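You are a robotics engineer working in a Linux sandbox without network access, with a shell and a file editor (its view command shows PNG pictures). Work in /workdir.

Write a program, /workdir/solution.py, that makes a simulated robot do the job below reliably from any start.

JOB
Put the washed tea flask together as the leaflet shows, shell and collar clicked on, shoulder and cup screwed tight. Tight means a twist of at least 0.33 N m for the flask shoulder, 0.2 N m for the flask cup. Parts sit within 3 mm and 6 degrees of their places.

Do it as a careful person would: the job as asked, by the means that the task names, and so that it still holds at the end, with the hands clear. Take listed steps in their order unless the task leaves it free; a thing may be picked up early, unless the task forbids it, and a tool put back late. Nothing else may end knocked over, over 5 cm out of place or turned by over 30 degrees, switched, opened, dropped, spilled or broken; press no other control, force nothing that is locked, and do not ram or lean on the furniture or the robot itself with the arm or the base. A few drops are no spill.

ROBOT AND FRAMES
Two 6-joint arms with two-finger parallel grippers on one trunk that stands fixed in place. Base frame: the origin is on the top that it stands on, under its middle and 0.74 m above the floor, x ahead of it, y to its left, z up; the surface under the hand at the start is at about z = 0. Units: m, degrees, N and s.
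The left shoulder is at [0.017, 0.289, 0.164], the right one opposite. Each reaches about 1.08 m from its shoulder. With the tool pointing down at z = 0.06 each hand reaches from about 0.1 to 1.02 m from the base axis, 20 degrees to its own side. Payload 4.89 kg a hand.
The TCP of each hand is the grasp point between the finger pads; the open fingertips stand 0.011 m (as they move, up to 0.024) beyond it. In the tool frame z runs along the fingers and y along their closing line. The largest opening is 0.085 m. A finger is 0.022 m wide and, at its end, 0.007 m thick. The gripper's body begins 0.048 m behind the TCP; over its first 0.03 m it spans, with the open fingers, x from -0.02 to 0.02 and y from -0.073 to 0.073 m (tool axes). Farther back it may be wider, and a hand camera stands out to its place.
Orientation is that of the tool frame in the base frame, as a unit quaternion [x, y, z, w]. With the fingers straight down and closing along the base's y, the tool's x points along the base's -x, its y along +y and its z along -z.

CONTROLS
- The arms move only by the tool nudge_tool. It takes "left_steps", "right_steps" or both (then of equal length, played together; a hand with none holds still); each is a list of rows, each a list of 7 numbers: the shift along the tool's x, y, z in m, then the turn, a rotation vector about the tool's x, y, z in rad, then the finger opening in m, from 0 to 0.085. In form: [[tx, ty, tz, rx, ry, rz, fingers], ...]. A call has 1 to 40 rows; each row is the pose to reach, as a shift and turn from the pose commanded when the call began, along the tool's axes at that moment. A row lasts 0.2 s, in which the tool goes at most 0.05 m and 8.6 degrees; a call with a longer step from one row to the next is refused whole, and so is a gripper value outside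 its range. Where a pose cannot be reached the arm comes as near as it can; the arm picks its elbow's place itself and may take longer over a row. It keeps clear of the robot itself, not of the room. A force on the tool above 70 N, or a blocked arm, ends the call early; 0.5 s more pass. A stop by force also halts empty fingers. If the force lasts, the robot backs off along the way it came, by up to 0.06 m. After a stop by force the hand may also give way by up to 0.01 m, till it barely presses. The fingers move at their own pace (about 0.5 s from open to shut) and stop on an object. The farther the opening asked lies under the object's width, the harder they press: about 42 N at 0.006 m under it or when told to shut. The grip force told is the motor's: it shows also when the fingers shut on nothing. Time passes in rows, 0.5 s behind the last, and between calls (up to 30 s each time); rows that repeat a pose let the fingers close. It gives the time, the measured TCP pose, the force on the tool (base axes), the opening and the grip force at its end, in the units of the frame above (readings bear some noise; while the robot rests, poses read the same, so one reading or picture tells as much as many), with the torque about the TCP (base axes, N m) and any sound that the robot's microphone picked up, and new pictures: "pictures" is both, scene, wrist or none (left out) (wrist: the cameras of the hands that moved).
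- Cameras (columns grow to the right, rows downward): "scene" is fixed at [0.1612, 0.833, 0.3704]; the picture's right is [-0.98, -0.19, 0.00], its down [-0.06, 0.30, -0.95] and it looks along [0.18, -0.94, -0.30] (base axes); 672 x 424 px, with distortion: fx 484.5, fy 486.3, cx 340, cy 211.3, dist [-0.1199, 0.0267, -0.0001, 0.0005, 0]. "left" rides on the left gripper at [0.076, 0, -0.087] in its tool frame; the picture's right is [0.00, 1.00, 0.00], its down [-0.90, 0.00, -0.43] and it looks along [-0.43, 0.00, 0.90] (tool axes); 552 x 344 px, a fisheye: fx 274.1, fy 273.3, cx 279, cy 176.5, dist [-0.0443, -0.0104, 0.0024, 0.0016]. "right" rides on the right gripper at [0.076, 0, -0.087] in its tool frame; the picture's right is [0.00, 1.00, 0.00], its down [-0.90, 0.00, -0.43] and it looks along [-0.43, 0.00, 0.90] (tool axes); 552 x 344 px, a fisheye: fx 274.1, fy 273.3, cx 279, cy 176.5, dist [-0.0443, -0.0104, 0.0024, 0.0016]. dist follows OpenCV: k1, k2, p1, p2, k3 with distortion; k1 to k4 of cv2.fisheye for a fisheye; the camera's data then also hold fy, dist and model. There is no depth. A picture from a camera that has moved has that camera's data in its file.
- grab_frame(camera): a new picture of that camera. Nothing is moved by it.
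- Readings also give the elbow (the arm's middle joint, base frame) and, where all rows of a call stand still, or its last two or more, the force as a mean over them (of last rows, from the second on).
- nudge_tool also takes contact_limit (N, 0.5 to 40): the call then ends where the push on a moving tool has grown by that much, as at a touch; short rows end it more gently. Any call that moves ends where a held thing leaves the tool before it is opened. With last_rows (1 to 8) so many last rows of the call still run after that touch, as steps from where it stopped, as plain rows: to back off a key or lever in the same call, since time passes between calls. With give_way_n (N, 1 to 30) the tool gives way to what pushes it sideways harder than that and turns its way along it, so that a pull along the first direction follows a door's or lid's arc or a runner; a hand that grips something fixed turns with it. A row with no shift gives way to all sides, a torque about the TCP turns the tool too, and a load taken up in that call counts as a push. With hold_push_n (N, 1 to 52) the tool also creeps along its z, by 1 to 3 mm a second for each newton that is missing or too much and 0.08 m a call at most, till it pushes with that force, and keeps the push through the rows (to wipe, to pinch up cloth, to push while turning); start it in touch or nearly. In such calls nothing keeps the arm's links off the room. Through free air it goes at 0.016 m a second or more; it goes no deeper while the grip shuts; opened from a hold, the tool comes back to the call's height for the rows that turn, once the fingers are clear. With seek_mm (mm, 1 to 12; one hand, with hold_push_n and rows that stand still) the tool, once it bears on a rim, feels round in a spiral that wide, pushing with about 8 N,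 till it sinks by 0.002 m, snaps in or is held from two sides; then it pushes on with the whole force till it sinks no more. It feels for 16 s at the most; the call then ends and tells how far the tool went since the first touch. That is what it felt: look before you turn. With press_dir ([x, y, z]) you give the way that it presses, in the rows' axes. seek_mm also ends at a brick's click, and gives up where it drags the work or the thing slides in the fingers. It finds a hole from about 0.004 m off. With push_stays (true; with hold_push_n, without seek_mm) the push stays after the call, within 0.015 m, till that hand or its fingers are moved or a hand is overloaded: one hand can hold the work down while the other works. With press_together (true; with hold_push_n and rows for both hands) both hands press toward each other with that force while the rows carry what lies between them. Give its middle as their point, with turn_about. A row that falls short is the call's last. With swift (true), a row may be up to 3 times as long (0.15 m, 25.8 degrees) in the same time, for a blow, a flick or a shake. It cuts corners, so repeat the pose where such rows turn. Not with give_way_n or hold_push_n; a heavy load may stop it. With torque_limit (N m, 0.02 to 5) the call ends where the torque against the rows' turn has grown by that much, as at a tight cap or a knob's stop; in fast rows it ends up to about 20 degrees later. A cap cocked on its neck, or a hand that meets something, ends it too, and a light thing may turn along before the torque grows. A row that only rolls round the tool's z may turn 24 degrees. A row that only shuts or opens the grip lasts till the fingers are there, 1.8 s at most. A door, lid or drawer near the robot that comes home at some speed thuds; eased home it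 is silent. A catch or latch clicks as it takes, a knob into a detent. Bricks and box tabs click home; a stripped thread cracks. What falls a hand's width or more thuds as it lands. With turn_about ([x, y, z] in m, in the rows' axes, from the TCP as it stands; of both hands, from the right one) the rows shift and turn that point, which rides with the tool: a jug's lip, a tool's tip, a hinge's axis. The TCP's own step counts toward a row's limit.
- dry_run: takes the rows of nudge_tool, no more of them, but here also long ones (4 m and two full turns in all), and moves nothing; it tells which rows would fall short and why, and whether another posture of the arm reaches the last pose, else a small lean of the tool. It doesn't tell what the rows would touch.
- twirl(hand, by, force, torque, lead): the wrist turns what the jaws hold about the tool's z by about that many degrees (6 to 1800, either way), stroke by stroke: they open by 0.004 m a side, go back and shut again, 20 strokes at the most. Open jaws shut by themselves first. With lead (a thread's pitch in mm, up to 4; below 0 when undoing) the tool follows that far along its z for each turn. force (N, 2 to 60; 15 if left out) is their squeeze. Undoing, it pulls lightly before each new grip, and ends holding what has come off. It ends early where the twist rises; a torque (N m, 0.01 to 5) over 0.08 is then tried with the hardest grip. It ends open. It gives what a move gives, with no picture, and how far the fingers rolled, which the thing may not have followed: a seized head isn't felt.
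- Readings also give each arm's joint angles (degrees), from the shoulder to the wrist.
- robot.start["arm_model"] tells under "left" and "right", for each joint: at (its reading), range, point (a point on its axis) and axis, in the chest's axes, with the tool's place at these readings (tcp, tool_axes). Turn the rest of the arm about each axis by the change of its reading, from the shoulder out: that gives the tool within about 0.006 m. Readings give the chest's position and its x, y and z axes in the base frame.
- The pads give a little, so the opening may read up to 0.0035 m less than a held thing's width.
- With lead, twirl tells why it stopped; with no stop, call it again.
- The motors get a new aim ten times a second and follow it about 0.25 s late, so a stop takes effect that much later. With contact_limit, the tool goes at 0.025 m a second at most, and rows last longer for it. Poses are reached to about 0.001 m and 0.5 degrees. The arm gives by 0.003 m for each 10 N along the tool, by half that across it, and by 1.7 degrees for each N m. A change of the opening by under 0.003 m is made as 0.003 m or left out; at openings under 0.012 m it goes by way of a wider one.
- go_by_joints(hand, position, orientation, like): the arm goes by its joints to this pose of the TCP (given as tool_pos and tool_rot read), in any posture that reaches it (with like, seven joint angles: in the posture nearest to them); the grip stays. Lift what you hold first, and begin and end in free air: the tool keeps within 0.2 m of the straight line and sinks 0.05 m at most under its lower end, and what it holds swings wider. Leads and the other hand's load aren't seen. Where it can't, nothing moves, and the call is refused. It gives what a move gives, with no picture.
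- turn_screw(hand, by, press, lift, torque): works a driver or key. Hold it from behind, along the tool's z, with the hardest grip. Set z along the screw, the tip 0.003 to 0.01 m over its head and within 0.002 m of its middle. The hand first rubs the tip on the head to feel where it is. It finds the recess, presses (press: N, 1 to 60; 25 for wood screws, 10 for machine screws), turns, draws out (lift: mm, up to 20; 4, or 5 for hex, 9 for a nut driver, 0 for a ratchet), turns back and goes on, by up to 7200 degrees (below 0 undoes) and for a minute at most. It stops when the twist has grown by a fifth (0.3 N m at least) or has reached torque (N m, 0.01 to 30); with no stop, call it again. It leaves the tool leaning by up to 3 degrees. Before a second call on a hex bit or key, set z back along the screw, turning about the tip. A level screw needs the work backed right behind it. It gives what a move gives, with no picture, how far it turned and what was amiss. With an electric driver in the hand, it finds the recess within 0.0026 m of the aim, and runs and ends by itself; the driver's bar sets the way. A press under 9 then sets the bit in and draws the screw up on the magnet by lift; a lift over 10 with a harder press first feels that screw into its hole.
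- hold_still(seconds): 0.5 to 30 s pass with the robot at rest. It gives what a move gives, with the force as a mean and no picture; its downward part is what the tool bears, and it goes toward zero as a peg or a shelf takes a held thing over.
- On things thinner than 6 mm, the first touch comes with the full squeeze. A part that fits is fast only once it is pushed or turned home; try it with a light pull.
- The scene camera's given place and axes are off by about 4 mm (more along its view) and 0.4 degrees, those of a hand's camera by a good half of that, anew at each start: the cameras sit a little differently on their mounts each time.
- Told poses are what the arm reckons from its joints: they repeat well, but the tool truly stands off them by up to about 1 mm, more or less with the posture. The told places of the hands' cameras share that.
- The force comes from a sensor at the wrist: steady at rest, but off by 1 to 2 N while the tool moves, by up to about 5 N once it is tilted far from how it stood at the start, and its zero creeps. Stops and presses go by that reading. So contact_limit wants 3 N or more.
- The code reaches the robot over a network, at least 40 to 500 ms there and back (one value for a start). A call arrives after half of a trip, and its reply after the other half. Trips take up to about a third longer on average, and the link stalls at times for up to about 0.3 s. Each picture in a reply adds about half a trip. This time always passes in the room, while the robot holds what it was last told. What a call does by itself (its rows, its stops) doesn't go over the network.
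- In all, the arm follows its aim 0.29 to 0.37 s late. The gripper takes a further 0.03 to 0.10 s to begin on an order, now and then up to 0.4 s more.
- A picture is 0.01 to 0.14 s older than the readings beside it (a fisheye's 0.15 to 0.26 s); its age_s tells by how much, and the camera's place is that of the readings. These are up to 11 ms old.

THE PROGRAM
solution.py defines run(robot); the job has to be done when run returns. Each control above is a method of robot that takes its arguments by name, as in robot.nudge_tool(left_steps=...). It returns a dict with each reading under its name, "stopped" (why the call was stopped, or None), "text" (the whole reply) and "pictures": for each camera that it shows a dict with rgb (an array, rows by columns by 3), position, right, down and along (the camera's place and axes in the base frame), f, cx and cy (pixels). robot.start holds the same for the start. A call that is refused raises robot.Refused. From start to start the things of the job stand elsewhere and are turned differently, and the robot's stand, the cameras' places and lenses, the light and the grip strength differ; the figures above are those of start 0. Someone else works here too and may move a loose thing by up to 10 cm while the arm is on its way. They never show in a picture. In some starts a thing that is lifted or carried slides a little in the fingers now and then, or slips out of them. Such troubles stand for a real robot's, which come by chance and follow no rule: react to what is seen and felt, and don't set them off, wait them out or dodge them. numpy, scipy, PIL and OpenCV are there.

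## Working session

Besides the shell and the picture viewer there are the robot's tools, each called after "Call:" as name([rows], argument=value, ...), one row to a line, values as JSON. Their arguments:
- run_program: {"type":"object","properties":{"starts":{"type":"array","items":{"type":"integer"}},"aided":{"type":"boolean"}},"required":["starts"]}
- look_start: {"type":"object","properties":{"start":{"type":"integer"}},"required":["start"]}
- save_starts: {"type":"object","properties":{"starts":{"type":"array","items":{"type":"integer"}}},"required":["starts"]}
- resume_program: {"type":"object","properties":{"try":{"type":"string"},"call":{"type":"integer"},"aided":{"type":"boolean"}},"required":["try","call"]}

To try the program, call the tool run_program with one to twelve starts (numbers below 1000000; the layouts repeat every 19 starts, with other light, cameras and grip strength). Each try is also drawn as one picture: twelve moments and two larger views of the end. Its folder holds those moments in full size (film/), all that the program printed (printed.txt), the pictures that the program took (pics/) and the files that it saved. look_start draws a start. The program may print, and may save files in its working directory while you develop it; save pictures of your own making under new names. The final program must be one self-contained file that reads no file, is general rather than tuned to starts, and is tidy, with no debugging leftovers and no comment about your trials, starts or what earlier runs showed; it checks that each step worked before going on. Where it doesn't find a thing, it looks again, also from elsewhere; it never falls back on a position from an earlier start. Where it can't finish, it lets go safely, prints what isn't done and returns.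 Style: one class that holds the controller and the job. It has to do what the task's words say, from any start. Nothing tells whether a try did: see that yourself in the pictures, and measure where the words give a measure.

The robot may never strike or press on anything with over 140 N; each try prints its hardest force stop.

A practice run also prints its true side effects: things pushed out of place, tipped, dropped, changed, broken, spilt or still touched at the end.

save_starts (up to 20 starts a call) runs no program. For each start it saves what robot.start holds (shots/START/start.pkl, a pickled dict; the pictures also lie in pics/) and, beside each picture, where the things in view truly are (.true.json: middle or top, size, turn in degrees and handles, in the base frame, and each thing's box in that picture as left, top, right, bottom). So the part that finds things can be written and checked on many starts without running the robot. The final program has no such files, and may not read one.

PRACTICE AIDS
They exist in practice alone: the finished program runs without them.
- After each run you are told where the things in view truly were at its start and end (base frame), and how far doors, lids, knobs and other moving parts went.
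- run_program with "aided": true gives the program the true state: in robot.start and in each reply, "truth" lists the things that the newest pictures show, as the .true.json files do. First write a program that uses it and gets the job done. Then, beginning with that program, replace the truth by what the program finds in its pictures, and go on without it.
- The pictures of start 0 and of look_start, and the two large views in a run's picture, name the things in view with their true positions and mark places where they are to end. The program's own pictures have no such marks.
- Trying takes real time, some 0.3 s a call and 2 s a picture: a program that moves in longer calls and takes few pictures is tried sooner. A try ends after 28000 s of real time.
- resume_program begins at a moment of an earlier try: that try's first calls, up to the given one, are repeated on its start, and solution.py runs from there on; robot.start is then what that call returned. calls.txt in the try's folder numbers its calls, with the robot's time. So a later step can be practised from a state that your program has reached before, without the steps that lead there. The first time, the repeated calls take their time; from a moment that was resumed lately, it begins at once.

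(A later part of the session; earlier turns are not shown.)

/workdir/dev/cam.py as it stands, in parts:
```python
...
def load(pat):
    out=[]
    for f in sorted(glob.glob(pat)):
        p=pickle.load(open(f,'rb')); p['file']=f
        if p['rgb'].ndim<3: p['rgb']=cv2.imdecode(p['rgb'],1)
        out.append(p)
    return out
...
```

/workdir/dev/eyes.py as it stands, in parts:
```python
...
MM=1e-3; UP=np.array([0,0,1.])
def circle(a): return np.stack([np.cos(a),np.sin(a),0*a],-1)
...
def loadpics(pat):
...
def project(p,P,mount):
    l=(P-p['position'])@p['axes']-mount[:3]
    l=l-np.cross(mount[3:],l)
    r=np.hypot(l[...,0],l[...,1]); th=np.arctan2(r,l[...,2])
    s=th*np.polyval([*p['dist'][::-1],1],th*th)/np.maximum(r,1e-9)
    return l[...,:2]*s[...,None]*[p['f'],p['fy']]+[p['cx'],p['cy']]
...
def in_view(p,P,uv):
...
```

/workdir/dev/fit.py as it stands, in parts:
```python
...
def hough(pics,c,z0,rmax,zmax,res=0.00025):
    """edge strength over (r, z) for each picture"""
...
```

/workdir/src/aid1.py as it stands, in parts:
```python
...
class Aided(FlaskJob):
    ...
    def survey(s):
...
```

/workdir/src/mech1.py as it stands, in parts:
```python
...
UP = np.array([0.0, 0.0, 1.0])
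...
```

```bash
cd /workdir; cat src/mech1.py
```

```text
import cv2
import numpy as np
from scipy.spatial.transform import Rotation

MM = 0.001
UP = np.array([0.0, 0.0, 1.0])
ARM_AXES = {"left": np.array([0.06, 0.42]), "right": np.array([0.06, -0.42])}
PARKING = {"left": np.array([0.40, 0.36, 0.35]), "right": np.array([0.40, -0.36, 0.35])}
FINGERS_DOWN = Rotation.from_euler("y", 180, degrees=True)
CAMERA = np.array([0.076, 0.0, -0.087])
MAX_SWING = 145.0
STIFFNESS = 2300.0

PARTS = {
    "foot": dict(radius=54, height=19, seat=0),
    "pad": dict(radius=28, height=20, seat=10, onto="foot", entry=20, rest=10,
                wall=23.5, width=9, depth=6, press=(46, 4)),
    "shell": dict(radius=46.5, height=135, seat=10, onto="foot", entry=20, rest=10,
                  wall=44.7, width=4, depth=22, press=(85, 30), clicks=True),
    "liner": dict(radius=37, height=185, seat=19, onto="shell", entry=145, rest=19,
                  width=32, depth=20, press=(22, 4)),
    "seal": dict(radius=22.5, height=12, seat=177, onto="liner", entry=204, rest=197,
                 wall=17.2, width=9.5, depth=5, press=(36, 12)),
    "shoulder": dict(radius=51, height=69, seat=135, onto="shell", entry=204, rest=143,
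                     width=54, depth=22, twist=0.55),
    "collar": dict(radius=26, height=16, seat=193, onto="shoulder", entry=204, rest=195,
                   width=52, depth=8, press=(46, 30), clicks=True),
    "strainer": dict(radius=16, height=62, seat=162, onto="shoulder", entry=209, rest=162,
                     width=31.5, depth=10, press=(22, 6)),
    "cork": dict(radius=16.5, height=31, seat=207, onto="strainer", entry=224, rest=207,
                 width=32.5, depth=9, press=(16, 10)),
    "cup": dict(radius=30.5, height=69, seat=178, onto="cork", entry=238, rest=184,
                width=60.5, depth=33, twist=0.36),
}


class FlaskJob:
    def __init__(self, robot):
        self.robot = robot
        self.state = robot.start
        self.opening = {"left": 0.085, "right": 0.085}
        self.places = {}
        self.built = ["foot"]
        self.handle = None
        self.held = None
        self.clicked = False

    # ---- arms

    @staticmethod
    def downward(yaw, lean=0.0):
        return Rotation.from_euler("ZY", [yaw, lean], degrees=True) * FINGERS_DOWN

    @staticmethod
    def fingertip(opening):
        return np.sqrt(0.0567 ** 2 - (opening / 2 - 0.0055) ** 2) - 0.032

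    @staticmethod
    def wrap(angle):
        return (angle + 180.0) % 360.0 - 180.0

    @staticmethod
    def heading(hand, position):
        x, y = position[:2] - ARM_AXES[hand]
        aside = np.arcsin(min(0.133 / np.hypot(x, y), 0.9))
        return np.degrees(np.arctan2(y, x) + (aside if hand == "left" else -aside))

    def yaw(self, hand, position, rotation):
        across = rotation.apply([0, 1, 0])
        heading = self.heading(hand, position)
        return heading + self.wrap(np.degrees(np.arctan2(-across[0], across[1])) - heading)

    def pose(self, hand):
        return (np.array(self.state[hand + "_tool_pos"], float),
                Rotation.from_quat(self.state[hand + "_tool_rot"]))

    def push(self, hand):
        return self.state.get(hand + "_mean force", self.state[hand + "_ft_force"])[2]

    def rows(self, hand, poses):
        position, rotation = self.pose(hand)
        back = rotation.inv()
        return [[*back.apply(p - position), *(back * r).as_rotvec(), self.opening[hand]]
                for p, r in poses]

    def nudge(self, hand, rows, **limits):
        self.state = self.robot.nudge_tool(**{hand + "_steps": [list(map(float, r)) for r in rows]}, **limits)
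        self.clicked |= any(line.startswith("heard") and ("snap" in line or "click" in line)
                            for line in self.state["text"].splitlines())
        return self.state["stopped"]

    def follow(self, hand, corners, step=0.035, **limits):
        """Goes straight from corner to corner. Returns why it stopped early, or None."""
        poses = []
        p0, r0 = self.pose(hand)
        for p1, r1 in corners:
            turn = (r0.inv() * r1).as_rotvec()
            count = int(np.ceil(max(np.linalg.norm(p1 - p0) / step, np.linalg.norm(turn) / 0.14)))
            poses += [(p0 + t * (p1 - p0), r0 * Rotation.from_rotvec(t * turn))
                      for t in np.linspace(0, 1, count + 1)[1:]]
            poses.append((p1, r1))
            p0, r0 = p1, r1
        for first in range(0, len(poses), 40):
            stopped = self.nudge(hand, self.rows(hand, poses[first:first + 40]), **limits)
            if stopped:
                return stopped
        return None

    def shift(self, hand, by, **options):
        position, rotation = self.pose(hand)
        return self.follow(hand, [(position + by, rotation)], **options)

    def grip(self, hand, opening):
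        self.opening[hand] = opening
        self.nudge(hand, [[0, 0, 0, 0, 0, 0, opening]] * 2)
        return self.state[hand + "_grip_width"]

    def outline(self, hand, rotation, opening=None):
        """Points on the underside of the hand and of what it holds, from the TCP in base axes."""
        opening = self.opening[hand] if opening is None else opening
        half, tip = opening / 2, self.fingertip(opening)
        points = [[x, side * y, z] for side in (-1, 1) for x, y, z in (
            (0.011, half + 0.006, tip), (-0.011, half + 0.006, tip), (0.0, half + 0.022, -0.012),
            (0.02, 0.073, -0.04), (-0.02, 0.073, -0.04), (0.0, 0.03, -0.04), (-0.04, 0.025, -0.07),
            (0.05, 0.04, -0.065), (0.05, 0.0, -0.065), (0.1, 0.04, -0.065), (0.1, 0.0, -0.065))]
        if self.held and self.held["hand"] == hand:
            name = self.held["name"]
            rim = self.circle(np.linspace(0, 2 * np.pi, 12, endpoint=False)) * self.extent(name)
            points += [self.held["bottom"], *(self.held["bottom"] + self.held["axes"].apply(rim))]
        return rotation.apply(points)

    @staticmethod
    def circle(angles):
        return np.stack([np.cos(angles), np.sin(angles), 0 * angles], -1)

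    @staticmethod
    def extent(name):
        return 0.09 if name == "shell" else PARTS[name]["radius"] * MM

    def obstacles(self, skip=()):
        """Upright cylinders (x, y, radius, top) round everything that stands on the counter."""
        things = [[*place[:2], PARTS[name]["radius"] * MM, place[2] + PARTS[name]["height"] * MM]
                  for name, place in self.places.items() if name not in skip]
        if "shell" in self.places and "shell" not in skip:
            place = self.places["shell"]
            things.append([*(place + 0.07 * self.circle(np.radians(self.handle)))[:2], 0.025, place[2] + 0.11])
        return np.array(things).reshape(-1, 4)

    def gaps(self, position, outline, skip=()):
        things = self.obstacles(skip)
        aside = np.linalg.norm((position + outline)[:, None, :2] - things[:, :2], axis=2) - things[:, 2]
        return aside, things[:, 3] - outline[:, 2:]

    def floor(self, hand, position, rotation, margin=0.025):
        """The lowest height of the TCP at which the hand clears everything there."""
        outline = self.outline(hand, rotation)
        aside, heights = self.gaps(position, outline)
        return margin + heights[aside < margin].max(initial=0.015 - outline[:, 2].min())

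    def route(self, hand, position, rotation):
        """Corners of the way to a pose: up, across as high as the things there ask for, down."""
        p0, r0 = self.pose(hand)
        swing = self.yaw(hand, position, rotation) - self.yaw(hand, p0, r0)
        tilt = (r0.inv() * Rotation.from_euler("z", -swing, degrees=True) * rotation).as_rotvec()
        line = [(p0 + t * (position - p0),
                 Rotation.from_euler("z", t * swing, degrees=True) * r0 * Rotation.from_rotvec(t * tilt))
                for t in np.linspace(0, 1, 25)]
        top = max(p0[2], position[2], *(self.floor(hand, p, r) for p, r in line))
        across = line[::12] if abs(swing) > 150 else line[::24]
        return [(np.array([*p[:2], top]), r) for p, r in across] + [(position, rotation)]

    def reaches(self, hand, position, rotation):
        rows = self.rows(hand, self.route(hand, position, rotation))
        return "fall short" not in self.robot.dry_run(**{hand + "_steps": rows})["text"]

    def travel(self, hand, position, rotation):
        stopped = self.follow(hand, self.route(hand, position, rotation), 0.025 if self.held else 0.04)
        if stopped or np.linalg.norm(self.pose(hand)[0] - position) > 0.01:
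            raise RuntimeError(f"the {hand} hand did not get where it should ({stopped})")

    def settle(self, hand, position, rotation):
        for _ in range(3):
            now, turned = self.pose(hand)
            if np.linalg.norm(now - position) < 0.0003 and (turned.inv() * rotation).magnitude() < 0.003:
                return
            self.follow(hand, [(position, rotation)])

    def park(self, hand):
        if np.linalg.norm(self.pose(hand)[0] - PARKING[hand]) > 0.02:
            self.travel(hand, PARKING[hand], self.downward(0))

    def feel_down(self, hand, height, step=0.002):
        """Lowers the TCP to a height. Returns whether it met something on the way."""
        start = self.pose(hand)[0][2]
        return bool(self.shift(hand, (height - start) * UP, step=step, contact_limit=4.0))

    def bear_down(self, hand, force, rows=10):
        self.nudge(hand, [[0, 0, 0, 0, 0, 0, self.opening[hand]]] * rows, hold_push_n=force)

    def unload(self, hand, idle):
        for _ in range(3):
            load = self.push(hand) - idle
            if load < 2.0:
                return
            self.shift(hand, load / STIFFNESS * UP)

    # ---- picking up and setting down

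    def grip_pose(self, name, place, rotation, wall):
        part = PARTS[name]
        width = part["width"] * MM if wall or "wall" not in part else 2 * part["radius"] * MM
        tips = place + (part["height"] - part["depth"]) * MM * UP
        return tips + rotation.apply([0, wall * MM, -self.fingertip(width)])

    def choose_grip(self, hand, name, wall, opening, leans):
        """The reachable grip with the most room round the hand, leaning only where it must."""
        place = self.places[name]
        outward = np.degrees(np.arctan2(*(place[:2] - ARM_AXES[hand])[::-1]))
        for lean in leans:
            choices = []
            for side in ((-1, 1) if wall else (0,)):
                for yaw in outward + (np.arange(-30, 31, 15) if lean else np.arange(-105, 106, 15)):
                    rotation = self.downward(yaw, lean)
                    position = self.grip_pose(name, place, rotation, side * wall)
                    aside, heights = self.gaps(position, self.outline(hand, rotation, opening), [name])
                    room = aside[heights > position[2] - 0.015].min(initial=0.04)
                    cost = abs(yaw - (outward if lean else 0)) / 10000 - room
                    if name == "shell":
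                        cost += self.handle_cost(hand, yaw)
                    choices.append((cost, side, position, rotation))
            for _, side, position, rotation in sorted(choices, key=lambda c: c[0])[:3]:
                if self.reaches(hand, position - 0.003 * UP, rotation):
                    return rotation, side * wall
        return None

    def handle_cost(self, hand, yaw):
        swing = self.wrap(yaw + 180 - self.handle - self.heading(hand, self.places["foot"]))
        return max(abs(swing) - 100, 0) / 1000

    def pick(self, hand, name, rotation, wall, opening):
        part = PARTS[name]
        squeezed = "wall" in part and not wall
        place = self.places[name]
        position = self.grip_pose(name, place, rotation, wall)
        above = position + (part["depth"] * MM + 0.012) * UP
        self.grip(hand, opening)
        self.travel(hand, above + 0.01 * UP, rotation)
        self.settle(hand, above, rotation)
        if not self.still_there(hand, name):
            raise RuntimeError(f"the {name} is no longer where it was")
        if self.feel_down(hand, position[2], 0.003) and self.pose(hand)[0][2] > position[2] + 0.002:
            raise RuntimeError(f"the fingers met something above the {name}")
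        width = 2 * part["radius"] * MM if squeezed else part["width"] * MM
        found = self.grip(hand, width - 0.007 if squeezed else 0.0)
        if not width - (0.008 if squeezed else 0.003) < found < width + 0.003:
            raise RuntimeError(f"the fingers closed to {found:.3f} m, which is not the {name}")
        position, rotation = self.pose(hand)
        bottom = rotation.inv().apply(place - position)
        bottom[1] = -wall * MM
        self.held = dict(hand=hand, name=name, bottom=bottom, axes=rotation.inv(), opening=opening)
        self.see_held(hand)
        del self.places[name]
        if self.shift(hand, 0.02 * UP, step=0.008):
            raise RuntimeError(f"the {name} did not come up with the hand")

    def carry_pose(self, bottom, spin):
        """The pose of the TCP that stands the held part upright at a place, turned about its axis."""
        axes = self.held["axes"]
        rotation = Rotation.from_euler("z", spin, degrees=True) * axes.inv()
        return bottom - rotation.apply(self.held["bottom"]), rotation

    def held_height(self, hand):
        position, rotation = self.pose(hand)
        return (position + rotation.apply(self.held["bottom"]))[2]

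    def let_go(self, hand, idle):
        self.unload(hand, idle)
        name = self.held["name"]
        position, rotation = self.pose(hand)
        self.places[name] = position + rotation.apply(self.held["bottom"])
        self.grip(hand, self.held["opening"])
        self.held = None
        self.shift(hand, (PARTS[name]["depth"] * MM + 0.015) * UP, step=0.01)

    def fetch(self, hand, name):
        part = PARTS[name]
        wall = part.get("wall", 0)
        opening = 0.02 if wall else min(part["width"] * MM + 0.02, 0.085)
        upright_only = name in ("pad", "seal")
        grip = self.choose_grip(hand, name, wall, opening, (0,) if upright_only else (0, 10, 20, 30))
        if grip is None and upright_only:
            self.bring_out(hand, name)
            self.locate(hand, name)
            grip = self.choose_grip(hand, name, wall, opening, (0,))
        if grip is None:
            raise RuntimeError(f"the {name} is out of reach")
        self.pick(hand, name, *grip, opening)

    def bring_out(self, hand, name):
        """Moves a part that stands too near the arm's own base to a free spot farther out."""
        place = self.places[name]
        opening = min(2 * PARTS[name]["radius"] * MM + 0.02, 0.085)
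        grip = self.choose_grip(hand, name, 0, opening, (10, 20, 30))
        spots = place + np.array([[x, y, 0] for x in np.arange(0, 0.16, 0.01) for y in np.arange(-0.12, 0.13, 0.01)])
        things = self.obstacles([name])
        room = (np.linalg.norm(spots[:, None, :2] - things[:, :2], axis=2) - things[:, 2]).min(1)
        merit = np.minimum(room, 0.07) - 0.2 * np.linalg.norm(spots - place, axis=1)
        merit[np.linalg.norm(spots[:, :2] - ARM_AXES[hand], axis=1) < 0.29] = -1
        if grip is None:
            raise RuntimeError(f"the {name} is out of reach")
        self.pick(hand, name, *grip, opening)
        position, rotation = self.carry_pose(spots[np.argmax(merit)], 0)
        self.travel(hand, position + 0.015 * UP, rotation)
        idle = self.push(hand)
        self.feel_down(hand, position[2] + 0.0005)
        self.let_go(hand, idle)
        self.places[name][2] = place[2]

    def choose_spin(self, hand, name, target):
        if name == "shell":
            return 180 - self.handle
        position, rotation = self.carry_pose(target, 0)
        return -self.yaw(hand, position, rotation)

    def set_in(self, hand, name):
        """Lowers the held part onto the flask till it rests where it should, and lets go."""
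        part = PARTS[name]
        spin = self.choose_spin(hand, name, self.places["foot"])
        if not self.confirm(hand, part["onto"], spin):
            self.locate(hand, part["onto"])
        axis = self.places[part["onto"]] * [1, 1, 0]
        self.travel(hand, *self.carry_pose(axis + (part["entry"] * MM + 0.015) * UP, spin))
        self.see_held(hand)
        self.settle(hand, *self.carry_pose(axis + (part["entry"] * MM + 0.006) * UP, spin))
        idle = self.push(hand)
        rest = part["rest"] * MM
        shifts = [np.zeros(3), *(0.0012 * self.circle(np.arange(6) * np.pi / 3)),
                  *(0.0025 * self.circle(np.arange(8) * np.pi / 4))]
        for shift in shifts:
            height = self.held_height(hand)
            if shift.any():
                self.unload(hand, idle)
                self.shift(hand, 0.003 * UP)
                self.settle(hand, *self.carry_pose(axis + shift + (height + 0.003) * UP, spin))
            above = self.pose(hand)[0][2] - self.held_height(hand)
            if height < rest + 0.03 or not self.feel_down(hand, above + rest + 0.012, 0.004):
                self.feel_down(hand, above + rest - 0.004)
            self.note(f"{name} stops {1000 * (self.held_height(hand) - rest):.1f} mm over its rest")
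            if self.held_height(hand) < rest + 0.003:
                break
        else:
            raise RuntimeError(f"the {name} does not go in")
        if name == "shell":
            self.handle = 180.0
        self.let_go(hand, idle)
        self.places[name][2] = part["seat"] * MM

    def press_home(self, hand, name):
        """Presses on the top of a part with the fingertips and returns how high it stands over its seat."""
        part = PARTS[name]
        opening, force = part["press"][0] * MM, part["press"][1]
        rotation = self.downward(self.yaw(hand, *self.pose(hand)))
        top = self.places[name] * [1, 1, 0] + ((part["seat"] + part["height"]) * MM + self.fingertip(opening)) * UP
        loose = (part["rest"] - part["seat"]) * MM
        self.grip(hand, opening)
        self.follow(hand, [(top + (loose + 0.015) * UP, rotation)])
        self.settle(hand, top + (loose + 0.012) * UP, rotation)
        idle = self.push(hand)
        self.feel_down(hand, top[2] - 0.004)
        if force > 4:
            self.bear_down(hand, force + idle)
        if part.get("clicks") and not self.clicked:
            self.bear_down(hand, 45)
        height = self.pose(hand)[0][2] - top[2]
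        self.note(f"{name} pressed with {self.push(hand):.1f} N, {1000 * height:.1f} mm over its seat, clicked {self.clicked}")
        self.unload(hand, idle)
        self.shift(hand, (loose + 0.025) * UP, step=0.01)
        return height

    def screw_on(self, hand, name):
        part = PARTS[name]
        axis = self.places[name] * [1, 1, 0]
        heading = self.heading(hand, axis)
        opening = part["width"] * MM + 0.014
        start = self.downward(heading + MAX_SWING)
        height = self.grip_pose(name, axis + part["rest"] * MM * UP, start, 0)[2]
        seated = height - (part["rest"] - part["seat"]) * MM
        self.grip(hand, opening)
        self.travel(hand, axis + (height + part["depth"] * MM + 0.015) * UP, start)
        self.settle(hand, axis + (height + part["depth"] * MM + 0.01) * UP, start)
        self.feel_down(hand, height, 0.004)
        idle, zero = self.push(hand), self.state[hand + "_torque"][2]
        snug = False
        for _ in range(7):
            self.grip(hand, 0.0)
            self.bear_down(hand, 8, 4)
            before = self.yaw(hand, *self.pose(hand))
            twist = 0.0
            while twist < part["twist"]:
                room = self.yaw(hand, *self.pose(hand)) - heading + MAX_SWING
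                pace = 1.5 if snug else 6.0
                rows = [[0, 0, 0, 0, 0, np.radians(a), 0.0] for a in np.arange(pace, room, pace)[:38]]
                if len(rows) < 2:
                    break
                stopped = self.nudge(hand, rows + rows[-1:] * 2, hold_push_n=30 if snug else 8,
                                     torque_limit=max(part["twist"] + 0.02 - twist, 0.04) if snug else 0.13)
                twist = self.state[hand + "_torque"][2] - zero
                self.note(f"{name} twist {twist:.2f} yaw {self.yaw(hand, *self.pose(hand)):.1f} z {1000 * (self.pose(hand)[0][2] - seated):.1f} {stopped}")
                if not snug and (stopped or twist > 0.18):
                    snug = True
                    self.bear_down(hand, 30, 8)
            height = max(height - 0.004 * (before - self.yaw(hand, *self.pose(hand))) / 360, seated)
            self.unload(hand, idle)
            self.grip(hand, opening)
            if twist >= part["twist"]:
                break
            axis = self.pose(hand)[0] * [1, 1, 0]
            now = self.yaw(hand, *self.pose(hand))
            self.follow(hand, [(axis + height * UP, self.downward(y)) for y in ((now + heading + MAX_SWING) / 2, heading + MAX_SWING)])
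        self.shift(hand, (part["depth"] * MM + 0.02) * UP, step=0.01)

    def fit_part(self, name):
        part = PARTS[name]
        hand = "left" if self.places[name][1] > self.places["foot"][1] else "right"
        self.park("right" if hand == "left" else "left")
        self.clicked = False
        self.locate(hand, part["onto"])
        self.locate(hand, name)
        self.fetch(hand, name)
        self.set_in(hand, name)
        self.built.append(name)
        if "twist" in part:
            self.screw_on(hand, name)
        else:
            self.press_home(hand, name)

    def run(self):
        for hand in PARKING:
            self.shift(hand, max(0.35 - self.pose(hand)[0][2], 0.001) * UP)
        for hand in PARKING:
            self.park(hand)
        self.survey()
        for name in list(PARTS)[1:]:
            for attempt in range(3):
                try:
                    self.fit_part(name)
                    break
                except RuntimeError as trouble:
                    self.note(f"TROUBLE {trouble}")
                    if not self.recover():
                        return
        for hand in PARKING:
            self.park(hand)

    # ---- looking

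    def view_pose(self, hand, name, yaw):
        """A pose from which the hand's camera looks nearly straight down on a part."""
        part = PARTS[name]
        radius = part["radius"] * MM
        top = self.places[name] + part["height"] * MM * UP
        rotation = self.downward(yaw)
        position = top + (0.04 + radius) * UP
        for _ in range(2):
            ahead = CAMERA[0] - max(radius + 0.01 - 0.15 * (position[2] - CAMERA[2] - top[2]), 0)
            position[:2] = (top - rotation.apply([ahead, 0, 0]))[:2]
            position[2] = max(position[2], self.floor(hand, position, rotation))
        return position, rotation

    def views(self, hand, name):
        """Two poses to see a part from, as near to opposite as the arm can reach."""
        place = self.places[name]
        heading = self.heading(hand, place)
        outward = np.degrees(np.arctan2(*(place[:2] - ARM_AXES[hand])[::-1]))
        first = 1 if self.yaw(hand, *self.pose(hand)) > heading else -1
        for side in (first, -first):
            for yaw, rise in ((heading + side * 90, 0), (outward + side * 55, 0.03), (outward + side * 25, 0.1)):
                position, rotation = self.view_pose(hand, name, yaw)
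                if self.reaches(hand, position + rise * UP, rotation):
                    yield position + rise * UP, rotation
                    break

    def look(self, hand, tag=""):
        return self.robot.grab_frame(camera=hand)["pictures"][hand]

    def survey_poses(self, hand):
        side = 1 if hand == "left" else -1
        for x, y, yaw in ((0.40, 0.36, 0), (0.40, 0.12, 0), (0.36, 0.10, -90), (0.36, 0.30, 90)):
            yield np.array([x, side * y, 0.30]), self.downward(side * yaw, 15)
```

```bash
cd /workdir; cat src/aid1.py; cat dev/eyes.py; cat dev/geo1.py
```

```text
import pickle
class Aided(FlaskJob):
    truth = {}
    n = 0
    def note(s, text):
        print(f"[{s.state['time_s']}] {text}")
    def nudge(s, hand, rows, **limits):
        stopped = super().nudge(hand, rows, **limits)
        heard = [l for l in s.state['text'].splitlines() if l.startswith('heard') or 'out of reach' in l]
        if heard or (stopped and 'as much as was asked' not in stopped):
            s.note(f"   {hand} {heard} {stopped} at {s.state[hand+'_tool_pos']} w {s.state[hand+'_grip_width']}")
        return stopped
    def look(s, hand, tag=''):
        rep = s.robot.grab_frame(camera=hand)
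        pic = rep['pictures'][hand]
        for t in rep['truth']:
            s.truth[t['name'].split()[-1]] = t
        s.n += 1
        d = dict(pic); d['truth'] = rep['truth']; d['cam'] = hand; d['tag'] = tag; d['time'] = s.state['time_s']
        d['pos'] = s.state[hand+'_tool_pos']; d['rot'] = s.state[hand+'_tool_rot']; d['w'] = s.state[hand+'_grip_width']
        d['built'] = list(s.built); d['held'] = s.held and dict(s.held, axes=s.held['axes'].as_quat())
        d['rgb'] = cv2.imencode('.png', pic['rgb'])[1]
        pickle.dump(d, open(f'shot_{s.n:03d}_{tag}.pkl', 'wb'))
        return pic
    def true(s, n):
        t = s.truth[n]; c = np.array([*t['centre'][:2], t['foot_top_z'][0]])
        if n == 'shell':
            c = c - 0.021 * s.circle(np.radians(t['yaw']))
        return c
    def survey(s):
        s.places['liner'] = np.array([0.4, 0, 0.0]); s.handle = 0
        for hand in PARKING:
            for p, r in s.survey_poses(hand):
                s.travel(hand, p, r); s.follow(hand, [(p, r)]); s.look(hand, 'survey')
            s.park(hand)
        for n in PARTS:
            s.places[n] = s.true(n)
        s.handle = s.truth['shell']['yaw']
    def update(s, name):
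        if s.truth[name]['tilt'] > 3: s.note(f"TILT {s.truth[name]}")
        moved = np.linalg.norm(s.true(name)[:2] - s.places[name][:2])
        if moved > 0.003: s.note(f"MOVED {name} by {moved:.3f}")
        for n in (s.built if name in s.built else [name]):
            s.places[n][:2] = s.true(name)[:2]
        return moved
    def locate(s, hand, name):
        for _ in range(3):
            moved = 0
            for p, r in s.views(hand, name):
                s.travel(hand, p, r); s.follow(hand, [(p, r)]); s.look(hand, 'locate_' + name)
                moved = max(moved, s.update(name))
            if moved < 0.01: return
    def still_there(s, hand, name):
        s.look(hand, 'above_' + name)
        return s.update(name) < 0.003
    def confirm(s, hand, name, spin):
        p, r = s.carry_pose(s.places[name], spin)
        p, r0 = s.view_pose(hand, name, s.yaw(hand, p, r))
        s.travel(hand, p, r0); s.follow(hand, [(p, r0)]); s.look(hand, 'confirm_' + name)
        return s.update(name) < 0.003
    def see_held(s, hand):
        n = s.held['name']; s.look(hand, 'held_' + n)
        p, r = s.pose(hand)
        b = r.inv().apply(s.true(n) - p)
        s.note(f"held {n} believed {np.round(s.held['bottom']*1e3,1)} true {np.round(b*1e3,1)} tilt {s.truth[n]['tilt']} w {s.state[hand+'_grip_width']} gf {s.state[hand+'_grip_force']}")
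        if np.linalg.norm(b - s.held['bottom']) > 0.0025:
            s.note(f"SLID {s.truth[n]}"); s.held['bottom'] = b
    def recover(s):
        for hand in PARKING:
            s.look(hand, 'trouble')
        if s.held:
            hand, n = s.held['hand'], s.held['name']
            s.note(f"{s.truth[n]} {s.pose(hand)[0]} {s.state[hand+'_grip_width']}")
            if s.state[hand+'_grip_width'] > PARTS[n]['width'] * MM - 0.003: return False
            s.held = None
            s.shift(hand, max(0.33 - s.pose(hand)[0][2], 0.01) * UP); s.grip(hand, 0.085); s.look(hand, 'trouble')
            s.note(f"{s.truth[n]}")
            if s.truth[n]['tilt'] > 3: return False
            s.places[n] = s.true(n)
        return True

def run(robot):
    Aided(robot).run()
import cv2, numpy as np, glob, pickle
from scipy.spatial.transform import Rotation
np.set_printoptions(linewidth=200,suppress=True,precision=2)
MM=1e-3; UP=np.array([0,0,1.])
def circle(a): return np.stack([np.cos(a),np.sin(a),0*a],-1)
def fingertip(w): return np.sqrt(0.0567**2-(w/2-0.0055)**2)-0.032
def loadpics(pat):
    out=[]
    for f in sorted(glob.glob(pat)):
        p=pickle.load(open(f,'rb')); p['file']=f
        p['rgb']=cv2.imdecode(p['rgb'],1)
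        p['axes']=Rotation.from_matrix(np.stack([p['right'],p['down'],p['along']],1)).as_matrix()
        p['image']=cv2.GaussianBlur(p['rgb'].astype(np.float32),(0,0),0.6)
        p['tool']=(np.array(p['pos']),Rotation.from_quat(p['rot']))
        out.append(p)
    return out
def truth(p,n):
    for t in p['truth']:
        if t['name'].endswith(n):
            c=np.array([*t['centre'][:2],t['foot_top_z'][0]])
            if n=='shell': c=c-0.021*circle(np.radians(t['yaw']))
            return c
def project(p,P,mount):
    l=(P-p['position'])@p['axes']-mount[:3]
    l=l-np.cross(mount[3:],l)
    r=np.hypot(l[...,0],l[...,1]); th=np.arctan2(r,l[...,2])
    s=th*np.polyval([*p['dist'][::-1],1],th*th)/np.maximum(r,1e-9)
    return l[...,:2]*s[...,None]*[p['f'],p['fy']]+[p['cx'],p['cy']]
def sample(img,uv):
    uv=uv.astype(np.float32)
    return cv2.remap(img,uv.reshape(len(uv),-1,2),None,cv2.INTER_CUBIC,borderMode=cv2.BORDER_REPLICATE).reshape(*uv.shape[:-1],-1)
CAM=np.array([0.076,0,-0.087])
def in_view(p,P,uv):
    h,w=p['image'].shape[:2]
    ok=(uv[...,0]>30)&(uv[...,0]<w-30)&(uv[...,1]>4)&(uv[...,1]<h-20)
    pos,rot=p['tool']
    ray=(P-pos)@rot.as_matrix()-CAM
    tip=fingertip(p['w'])
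    for x in (0.013,0.0,-0.013):
        t=(x-CAM[0])/np.minimum(ray[...,0],-1e-6)
        y=np.abs(ray[...,1]*t)-p['w']/2; back=tip+0.003-CAM[2]-ray[...,2]*t
        ok&=~((t<1)&(back>0)&(((y>-0.003)&(y<0.013+0.6*back))|(back>0.045)))
    return ok
def unhidden(p,circles,pts,place,rot):
    """pts: (circle, sector, 3) in the part's own axes; circles: (r (negative for inner), z)"""
    eye=rot.inv().apply(p['position']-place)
    ok=np.ones(pts.shape[:2],bool)
    for r,z in circles:
        t=(z-pts[...,2])/(eye[2]-pts[...,2])
        rr=np.linalg.norm(pts[...,:2]+t[...,None]*(eye[:2]-pts[...,:2]),axis=-1)
        same=(circles[:,0]*r>0)[:,None]
        ok&=~(same&(t>1e-6)&(rr*np.sign(r)<r+0.0007))
    return ok
SEC=24
ANG=(np.arange(SEC)[:,None]+np.linspace(-0.4,0.4,5))*2*np.pi/SEC
def edges(p,circles,place,rot,mount,reach):
    own=np.abs(circles[:,0])[:,None,None,None]*circle(ANG)+circles[:,1][:,None,None,None]*UP
    M=rot.as_matrix()
    P=own@M.T+place
    uv=project(p,P,mount)
    tg=project(p,P+1e-4*circle(ANG+np.pi/2)@M.T,mount)-uv
    n=tg[...,::-1]*[1,-1]/np.linalg.norm(tg,axis=-1,keepdims=True)
    s=np.arange(-reach-1,reach+1.01,0.25)
    prof=sample(p['image'],uv[...,None,:]+s[:,None]*n[...,None,:]).mean(2)
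    g=np.linalg.norm(prof[...,4:,:]-prof[...,:-4,:],axis=-1); s=s[3:-3]
    a,b,c=g[...,:-2],g[...,1:-1],g[...,2:]
    merit=b*(b>=a)*(b>=c)*np.exp(-0.5*(s/reach)**2*2)
    k=merit.argmax(-1)[...,None]
    a,b,c,m=(np.take_along_axis(v,k,-1)[...,0] for v in (a,b,c,merit))
    off=s[k[...,0]]+0.125*(a-c)/np.minimum(a-2*b+c,-1e-6)
    strength=b/np.sqrt(prof.mean((-1,-2))+20)
    wgt=(m>0)*strength**2/(strength**2+0.6**2)
    ok=in_view(p,P,uv).all(2)&unhidden(p,circles,own[:,:,2],place,rot)
    idx=np.nonzero(ok)
    return dict(own=own[:,:,2][ok],at=(uv[:,:,2]+off[...,None]*n[:,:,2])[ok],normal=n[:,:,2][ok],weight=wgt[ok],circle=idx[0],sector=idx[1])
C={'seal':[(22.5,12),(-16.15,12)],
'pad':[(28,20),(-23.5,20),(28,0)],
'cork':[(16.4,31)],
'strainer':[(15.7,62),(-12.7,62)],
'foot':[(54,0),(54,7),(43,19),(-40,19)],
'collar':[(26,16),(-23.5,16),(24.5,0),(-21.3,0)],
'shoulder':[(-16.5,69),(21,69),(26.8,58),(51,16)],
'cup':[(26,69),(30.5,0)],
'shell':[(-44,135),(46.5,135)],
'liner':[(15.7,185),(-12.7,185),(37,133)]}
import sys; sys.path.insert(0,'dev')
from eyes import *
from scipy.optimize import least_squares
I=Rotation.identity()
def bundle(P,names,C,mount=None,reaches=(4,3,2,1.5,1.5),free=True):
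    places={n:[truth(p,n) for p in P if truth(p,n) is not None][-1] for n in names}
    use={n:[p for p in P if truth(p,n) is not None and np.abs(truth(p,n)-places[n]).max()<0.0015 and np.linalg.norm(p['position'][:2]-places[n][:2])<0.9*(p['position'][2]-places[n][2]-C[n][0][1]*MM)] for n in names}
    x=np.r_[np.zeros(6) if mount is None else mount,np.zeros(2*len(names))]; x0=x.copy()
    pl=lambda x,i: places[names[i]]+[*x[6+2*i:8+2*i],0]
    for reach in reaches:
        E=[(i,p,edges(p,np.array(C[n])*MM,pl(x,i),I,x[:6],reach)) for i,n in enumerate(names) for p in use[n]]
        def res(x): return np.concatenate([((project(p,e['own']+pl(x,i),x[:6])-e['at'])*e['normal']).sum(1)*e['weight'] for i,p,e in E]+[(x[:6]-x0[:6])*(100 if free else 1e6)])
        s=least_squares(res,x,loss='cauchy',f_scale=0.2*reach,x_scale=1e-3,max_nfev=5); x=s.x
    return x[:6],{n:pl(x,i) for i,n in enumerate(names)},use,np.median(np.abs(s.fun)),(x[6:]*1e3)
if __name__=='__main__':
  out={}
  for s in range(100,112):
    A=loadpics(f'runs/024_start{s}/shot*.pkl')
    for h,names,more in (('left',['pad','seal','cork','foot'],['strainer','liner']),('right',['shoulder','cup','shell','foot'],['collar'])):
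        P=[p for p in A if p['cam']==h]
        m,pl,use,med,d=bundle(P,names,C)
        m2,pl2,use2,_,d2=bundle(P,more,C,m,(2,2,1.5),False)
        print(s,h,m[:3]*1e3,np.degrees(m[3:]),'med %.2f'%med,d,d2)
        pl.update(pl2); use.update(use2)
        out[s,h]=(m,pl,{n:[p['file'] for p in v] for n,v in use.items()})
  pickle.dump(out,open('dev/geo1.pkl','wb'))
```

```bash
cd /workdir; cat dev/cam.py; ls runs/024_start100; cat > /tmp/m1.py <<'E'
import sys; sys.path.insert(0,'dev')
from eyes import *
s=int(sys.argv[1])
A=loadpics(f'runs/024_start{s}/shot*survey.pkl')
ims=[p['rgb'][...,::-1] for p in A]
M=np.vstack([np.hstack(ims[0:3]),np.hstack([ims[3],ims[4],ims[5]]),np.hstack([ims[6],ims[7],ims[7]*0])])
cv2.imwrite('view/m.png',M)
E
python /tmp/m1.py 101
```

```text
import numpy as np, cv2, pickle, glob
def project(pic,P):
    P=np.asarray(P,float)
    d=P-pic['position']
    x=d@pic['right']; y=d@pic['down']; z=d@pic['along']
    k=pic['dist']
    if pic['model']=='fisheye':
        r=np.hypot(x,y); th=np.arctan2(r,z); t2=th*th
        s=th*(1+t2*(k[0]+t2*(k[1]+t2*(k[2]+t2*k[3]))))/np.maximum(r,1e-12)
        u,v=x*s,y*s
    else:
        a,b=x/z,y/z; r2=a*a+b*b
        s=1+r2*(k[0]+r2*(k[1]+r2*k[4]))
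        u=a*s+2*k[2]*a*b+k[3]*(r2+2*a*a); v=b*s+k[2]*(r2+2*b*b)+2*k[3]*a*b
    return np.stack([pic['f']*u+pic['cx'],pic['fy']*v+pic['cy']],-1)
def load(pat):
    out=[]
    for f in sorted(glob.glob(pat)):
        p=pickle.load(open(f,'rb')); p['file']=f
        if p['rgb'].ndim<3: p['rgb']=cv2.imdecode(p['rgb'],1)
        out.append(p)
    return out
def warp(pic,o,ax,ay,w,h,res):
    X,Y=np.meshgrid((np.arange(w)-w/2+.5)*res,(np.arange(h)-h/2+.5)*res)
    P=np.array(o)+X[...,None]*np.array(ax)+Y[...,None]*np.array(ay)
    uv=project(pic,P).astype(np.float32)
    return cv2.remap(pic['rgb'],uv[...,0],uv[...,1],cv2.INTER_CUBIC)
def save(name,ims,cols=2):
    ims=list(ims)
    while len(ims)%cols: ims.append(ims[0]*0)
    cv2.imwrite(f'/workdir/view/{name}.png',np.vstack([np.hstack(ims[i:i+cols]) for i in range(0,len(ims),cols)])[:,:,::-1])
calls.txt
film
film.png
pics
printed.txt
shot_001_survey.pkl
shot_002_survey.pkl
shot_003_survey.pkl
shot_004_survey.pkl
shot_005_survey.pkl
shot_006_survey.pkl
shot_007_survey.pkl
shot_008_survey.pkl
shot_009_locate_foot.pkl
shot_010_locate_foot.pkl
shot_011_locate_pad.pkl
shot_012_locate_pad.pkl
shot_013_locate_liner.pkl
shot_014_locate_liner.pkl
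shot_015_locate_seal.pkl
shot_016_locate_seal.pkl
shot_017_locate_strainer.pkl
shot_018_locate_strainer.pkl
shot_019_locate_cork.pkl
shot_020_locate_cork.pkl
shot_021_locate_foot.pkl
shot_022_locate_foot.pkl
shot_023_locate_shell.pkl
shot_024_locate_shell.pkl
shot_025_locate_shoulder.pkl
shot_026_locate_shoulder.pkl
shot_027_locate_collar.pkl
shot_028_locate_collar.pkl
shot_029_locate_cup.pkl
shot_030_locate_cup.pkl
solution.py
```

View /workdir/view/m.png

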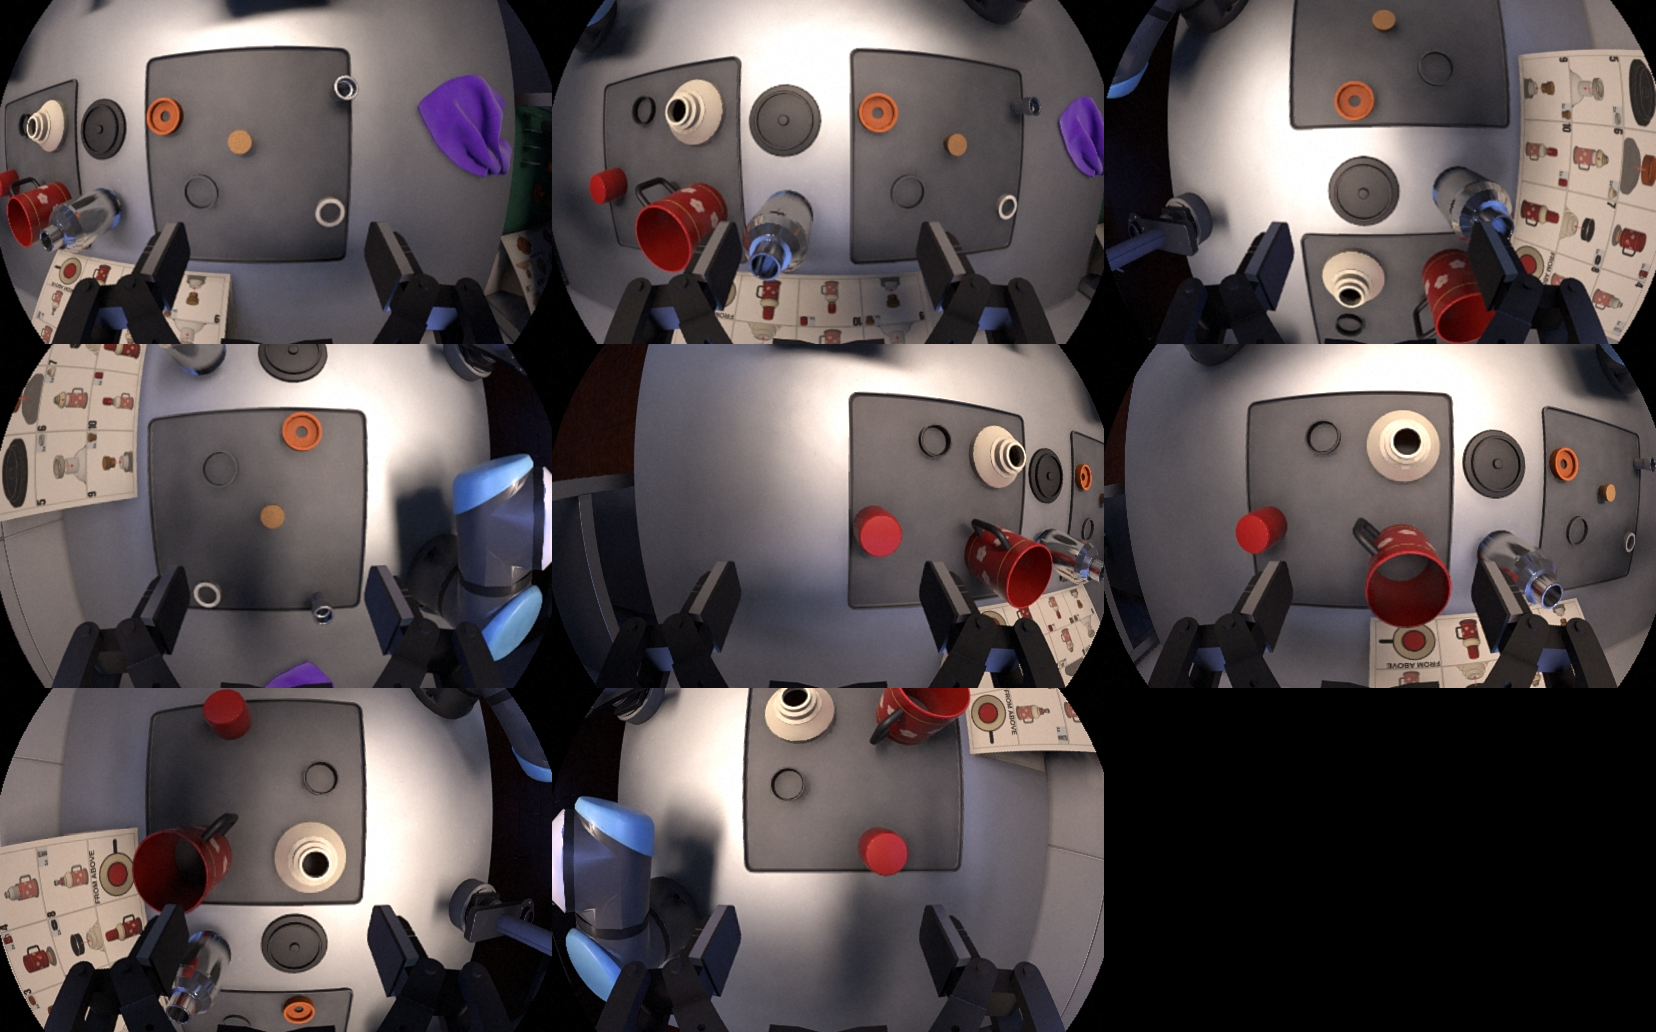

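```bash
cd /workdir; cat > dev/hough1.py <<'E'
import sys; sys.path.insert(0,'dev')
from eyes import *
G=pickle.load(open('dev/geo1.pkl','rb'))
H={'foot':(58,22),'pad':(32,24),'seal':(26,16),'cork':(20,34),'strainer':(20,66),'collar':(30,20),'shoulder':(56,73),'cup':(34,73),'shell':(52,140),'liner':(42,190)}
acc={}
for s in range(100,112):
    A={p['file']:p for p in loadpics(f'runs/024_start{s}/shot*.pkl')}
    for h in ('left','right'):
        m,pl,use=G[s,h]
        for n in pl:
            R,Z=H[n]
            rs=np.arange(4,R,0.25); zs=np.arange(max(-3,Z-76),Z,0.5)
            for f in use[n]:
                p=A[f]
                if 'lg' not in p:
                    p['lg']=np.sqrt(p['image']+10)
                ang=np.arange(48)*2*np.pi/48
                P=pl[n]+(rs[None,:,None,None]*circle(ang)+zs[:,None,None,None]*UP)*MM
                uv=project(p,P,m)
                ok=in_view(p,P[::8,::8],uv[::8,::8]).mean()
                if ok<0.9: continue
                v=cv2.remap(p['lg'],uv.reshape(len(zs),-1,2).astype(np.float32),None,cv2.INTER_CUBIC).reshape(len(zs),len(rs),48,3)
                sc=np.linalg.norm(uv[:,2:]-uv[:,:-2],axis=-1)
                g=np.linalg.norm(v[:,2:]-v[:,:-2],axis=-1)/sc
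                g=g*g/(g*g+0.7**2)
                acc.setdefault(n,[]).append(g.mean(-1))
pickle.dump({n:np.mean(v,0) for n,v in acc.items()},open('dev/hough.pkl','wb'))
from scipy.ndimage import maximum_filter
tiles=[]
for n,v in acc.items():
    a=np.mean(v,0); R,Z=H[n]; rs=np.arange(4,R,0.25)[1:-1]; zs=np.arange(max(-3,Z-76),Z,0.5)
    pk=np.argwhere(a==maximum_filter(a,(9,7)))
    pk=sorted(pk,key=lambda q:-a[tuple(q)])[:9]
    print(n,len(v),' '.join(f'({rs[j]:.2f},{zs[i]:.1f}):{a[i,j]:.2f}' for i,j in pk))
E
time python dev/hough1.py
```

```text
pad 115 (8.50,9.5):0.85 (28.00,20.0):0.82 (25.25,13.5):0.74 (26.75,-0.5):0.72 (28.50,2.0):0.71 (29.50,7.0):0.71 (25.00,8.0):0.70 (22.50,9.0):0.66 (16.25,-3.0):0.24
seal 109 (16.00,12.0):0.96 (22.50,12.0):0.95 (17.25,0.5):0.71
cork 90 (16.50,31.0):0.78 (4.25,30.5):0.03
foot 147 (54.50,5.5):0.94 (40.00,15.0):0.74 (42.50,7.5):0.68 (39.50,9.5):0.67 (6.25,15.5):0.63 (8.50,12.5):0.61 (7.75,9.5):0.61 (43.00,20.5):0.51 (47.25,-3.0):0.45
strainer 87 (13.00,61.5):0.83 (15.75,61.5):0.82 (9.50,46.0):0.72 (9.25,51.0):0.71 (11.75,48.0):0.64 (11.50,53.0):0.64 (15.00,42.0):0.62 (12.25,41.0):0.55 (12.25,6.5):0.43
liner 39 (12.50,184.5):0.83 (11.00,142.5):0.68 (36.50,134.5):0.67 (16.75,161.0):0.62 (22.25,157.0):0.62 (15.00,171.0):0.60 (14.75,182.5):0.60 (31.00,148.0):0.58 (16.50,179.5):0.57
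shoulder 88 (16.25,69.5):0.98 (51.25,16.5):0.89 (16.00,58.5):0.86 (20.25,68.5):0.66 (24.75,38.0):0.57 (23.25,34.0):0.56 (26.75,58.5):0.53 (33.25,43.5):0.51 (18.00,24.5):0.47
cup 69 (27.75,66.5):0.70 (31.50,5.0):0.38 (4.25,25.0):0.09 (22.50,-1.5):0.09 (15.50,45.0):0.09 (15.00,1.5):0.09 (13.25,6.0):0.09 (16.50,5.5):0.08 (19.25,-3.0):0.08
shell 60 (43.75,135.5):0.86 (46.75,133.5):0.72 (48.50,74.5):0.28 (49.00,84.0):0.27 (39.75,98.5):0.20 (40.00,81.0):0.20 (39.25,86.0):0.20 (40.00,91.5):0.20 (40.25,65.5):0.20
collar 117 (24.00,12.5):0.80 (20.75,3.5):0.74 (22.50,-2.5):0.72 (24.25,-3.0):0.70 (25.25,4.0):0.68 (27.00,8.0):0.63
real	2m7.066s
user	2m6.256s
sys	0m8.266s
```

```bash
cd /workdir; cat > /tmp/m2.py <<'E'
import pickle,numpy as np,cv2
H={'foot':(58,22),'pad':(32,24),'seal':(26,16),'cork':(20,34),'strainer':(20,66),'collar':(30,20),'shoulder':(56,73),'cup':(34,73),'shell':(52,140),'liner':(42,190)}
D=pickle.load(open('dev/hough.pkl','rb'))
def tile(n):
    a=D[n]; R,Z=H[n]; rs=np.arange(4,R,0.25)[1:-1]; zs=np.arange(max(-3,Z-76),Z,0.5)
    im=cv2.applyColorMap((a[::-1]*255).astype(np.uint8),cv2.COLORMAP_INFERNO)
    im=cv2.resize(im,None,fx=3,fy=4,interpolation=cv2.INTER_LINEAR)
    for r in range(5,R,5):
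        x=int((r-rs[0])*12+1); cv2.line(im,(x,im.shape[0]-6),(x,im.shape[0]),(255,255,255)); cv2.putText(im,str(r),(x-8,im.shape[0]-8),0,0.35,(255,255,255))
    for z in range(0,Z,5):
        y=int((zs[-1]-z)*8+2)
        if y<im.shape[0]: cv2.line(im,(0,y),(5,y),(255,255,255)); cv2.putText(im,str(z),(6,y+4),0,0.35,(255,255,255))
    cv2.putText(im,n,(40,12),0,0.5,(0,255,0))
    return im
C=np.zeros((860,1700,3),np.uint8); x=0
for n in ('foot','pad','collar','seal'):
    t=tile(n); C[:t.shape[0],x:x+t.shape[1]]=t; x+=t.shape[1]+10
x=0
for n in ('strainer','liner','shoulder','cup'):
    t=tile(n); C[235:235+t.shape[0],x:x+t.shape[1]]=t; x+=t.shape[1]+10
cv2.imwrite('view/m.png',C)
E
python /tmp/m2.py
```

```text
(no output)
```

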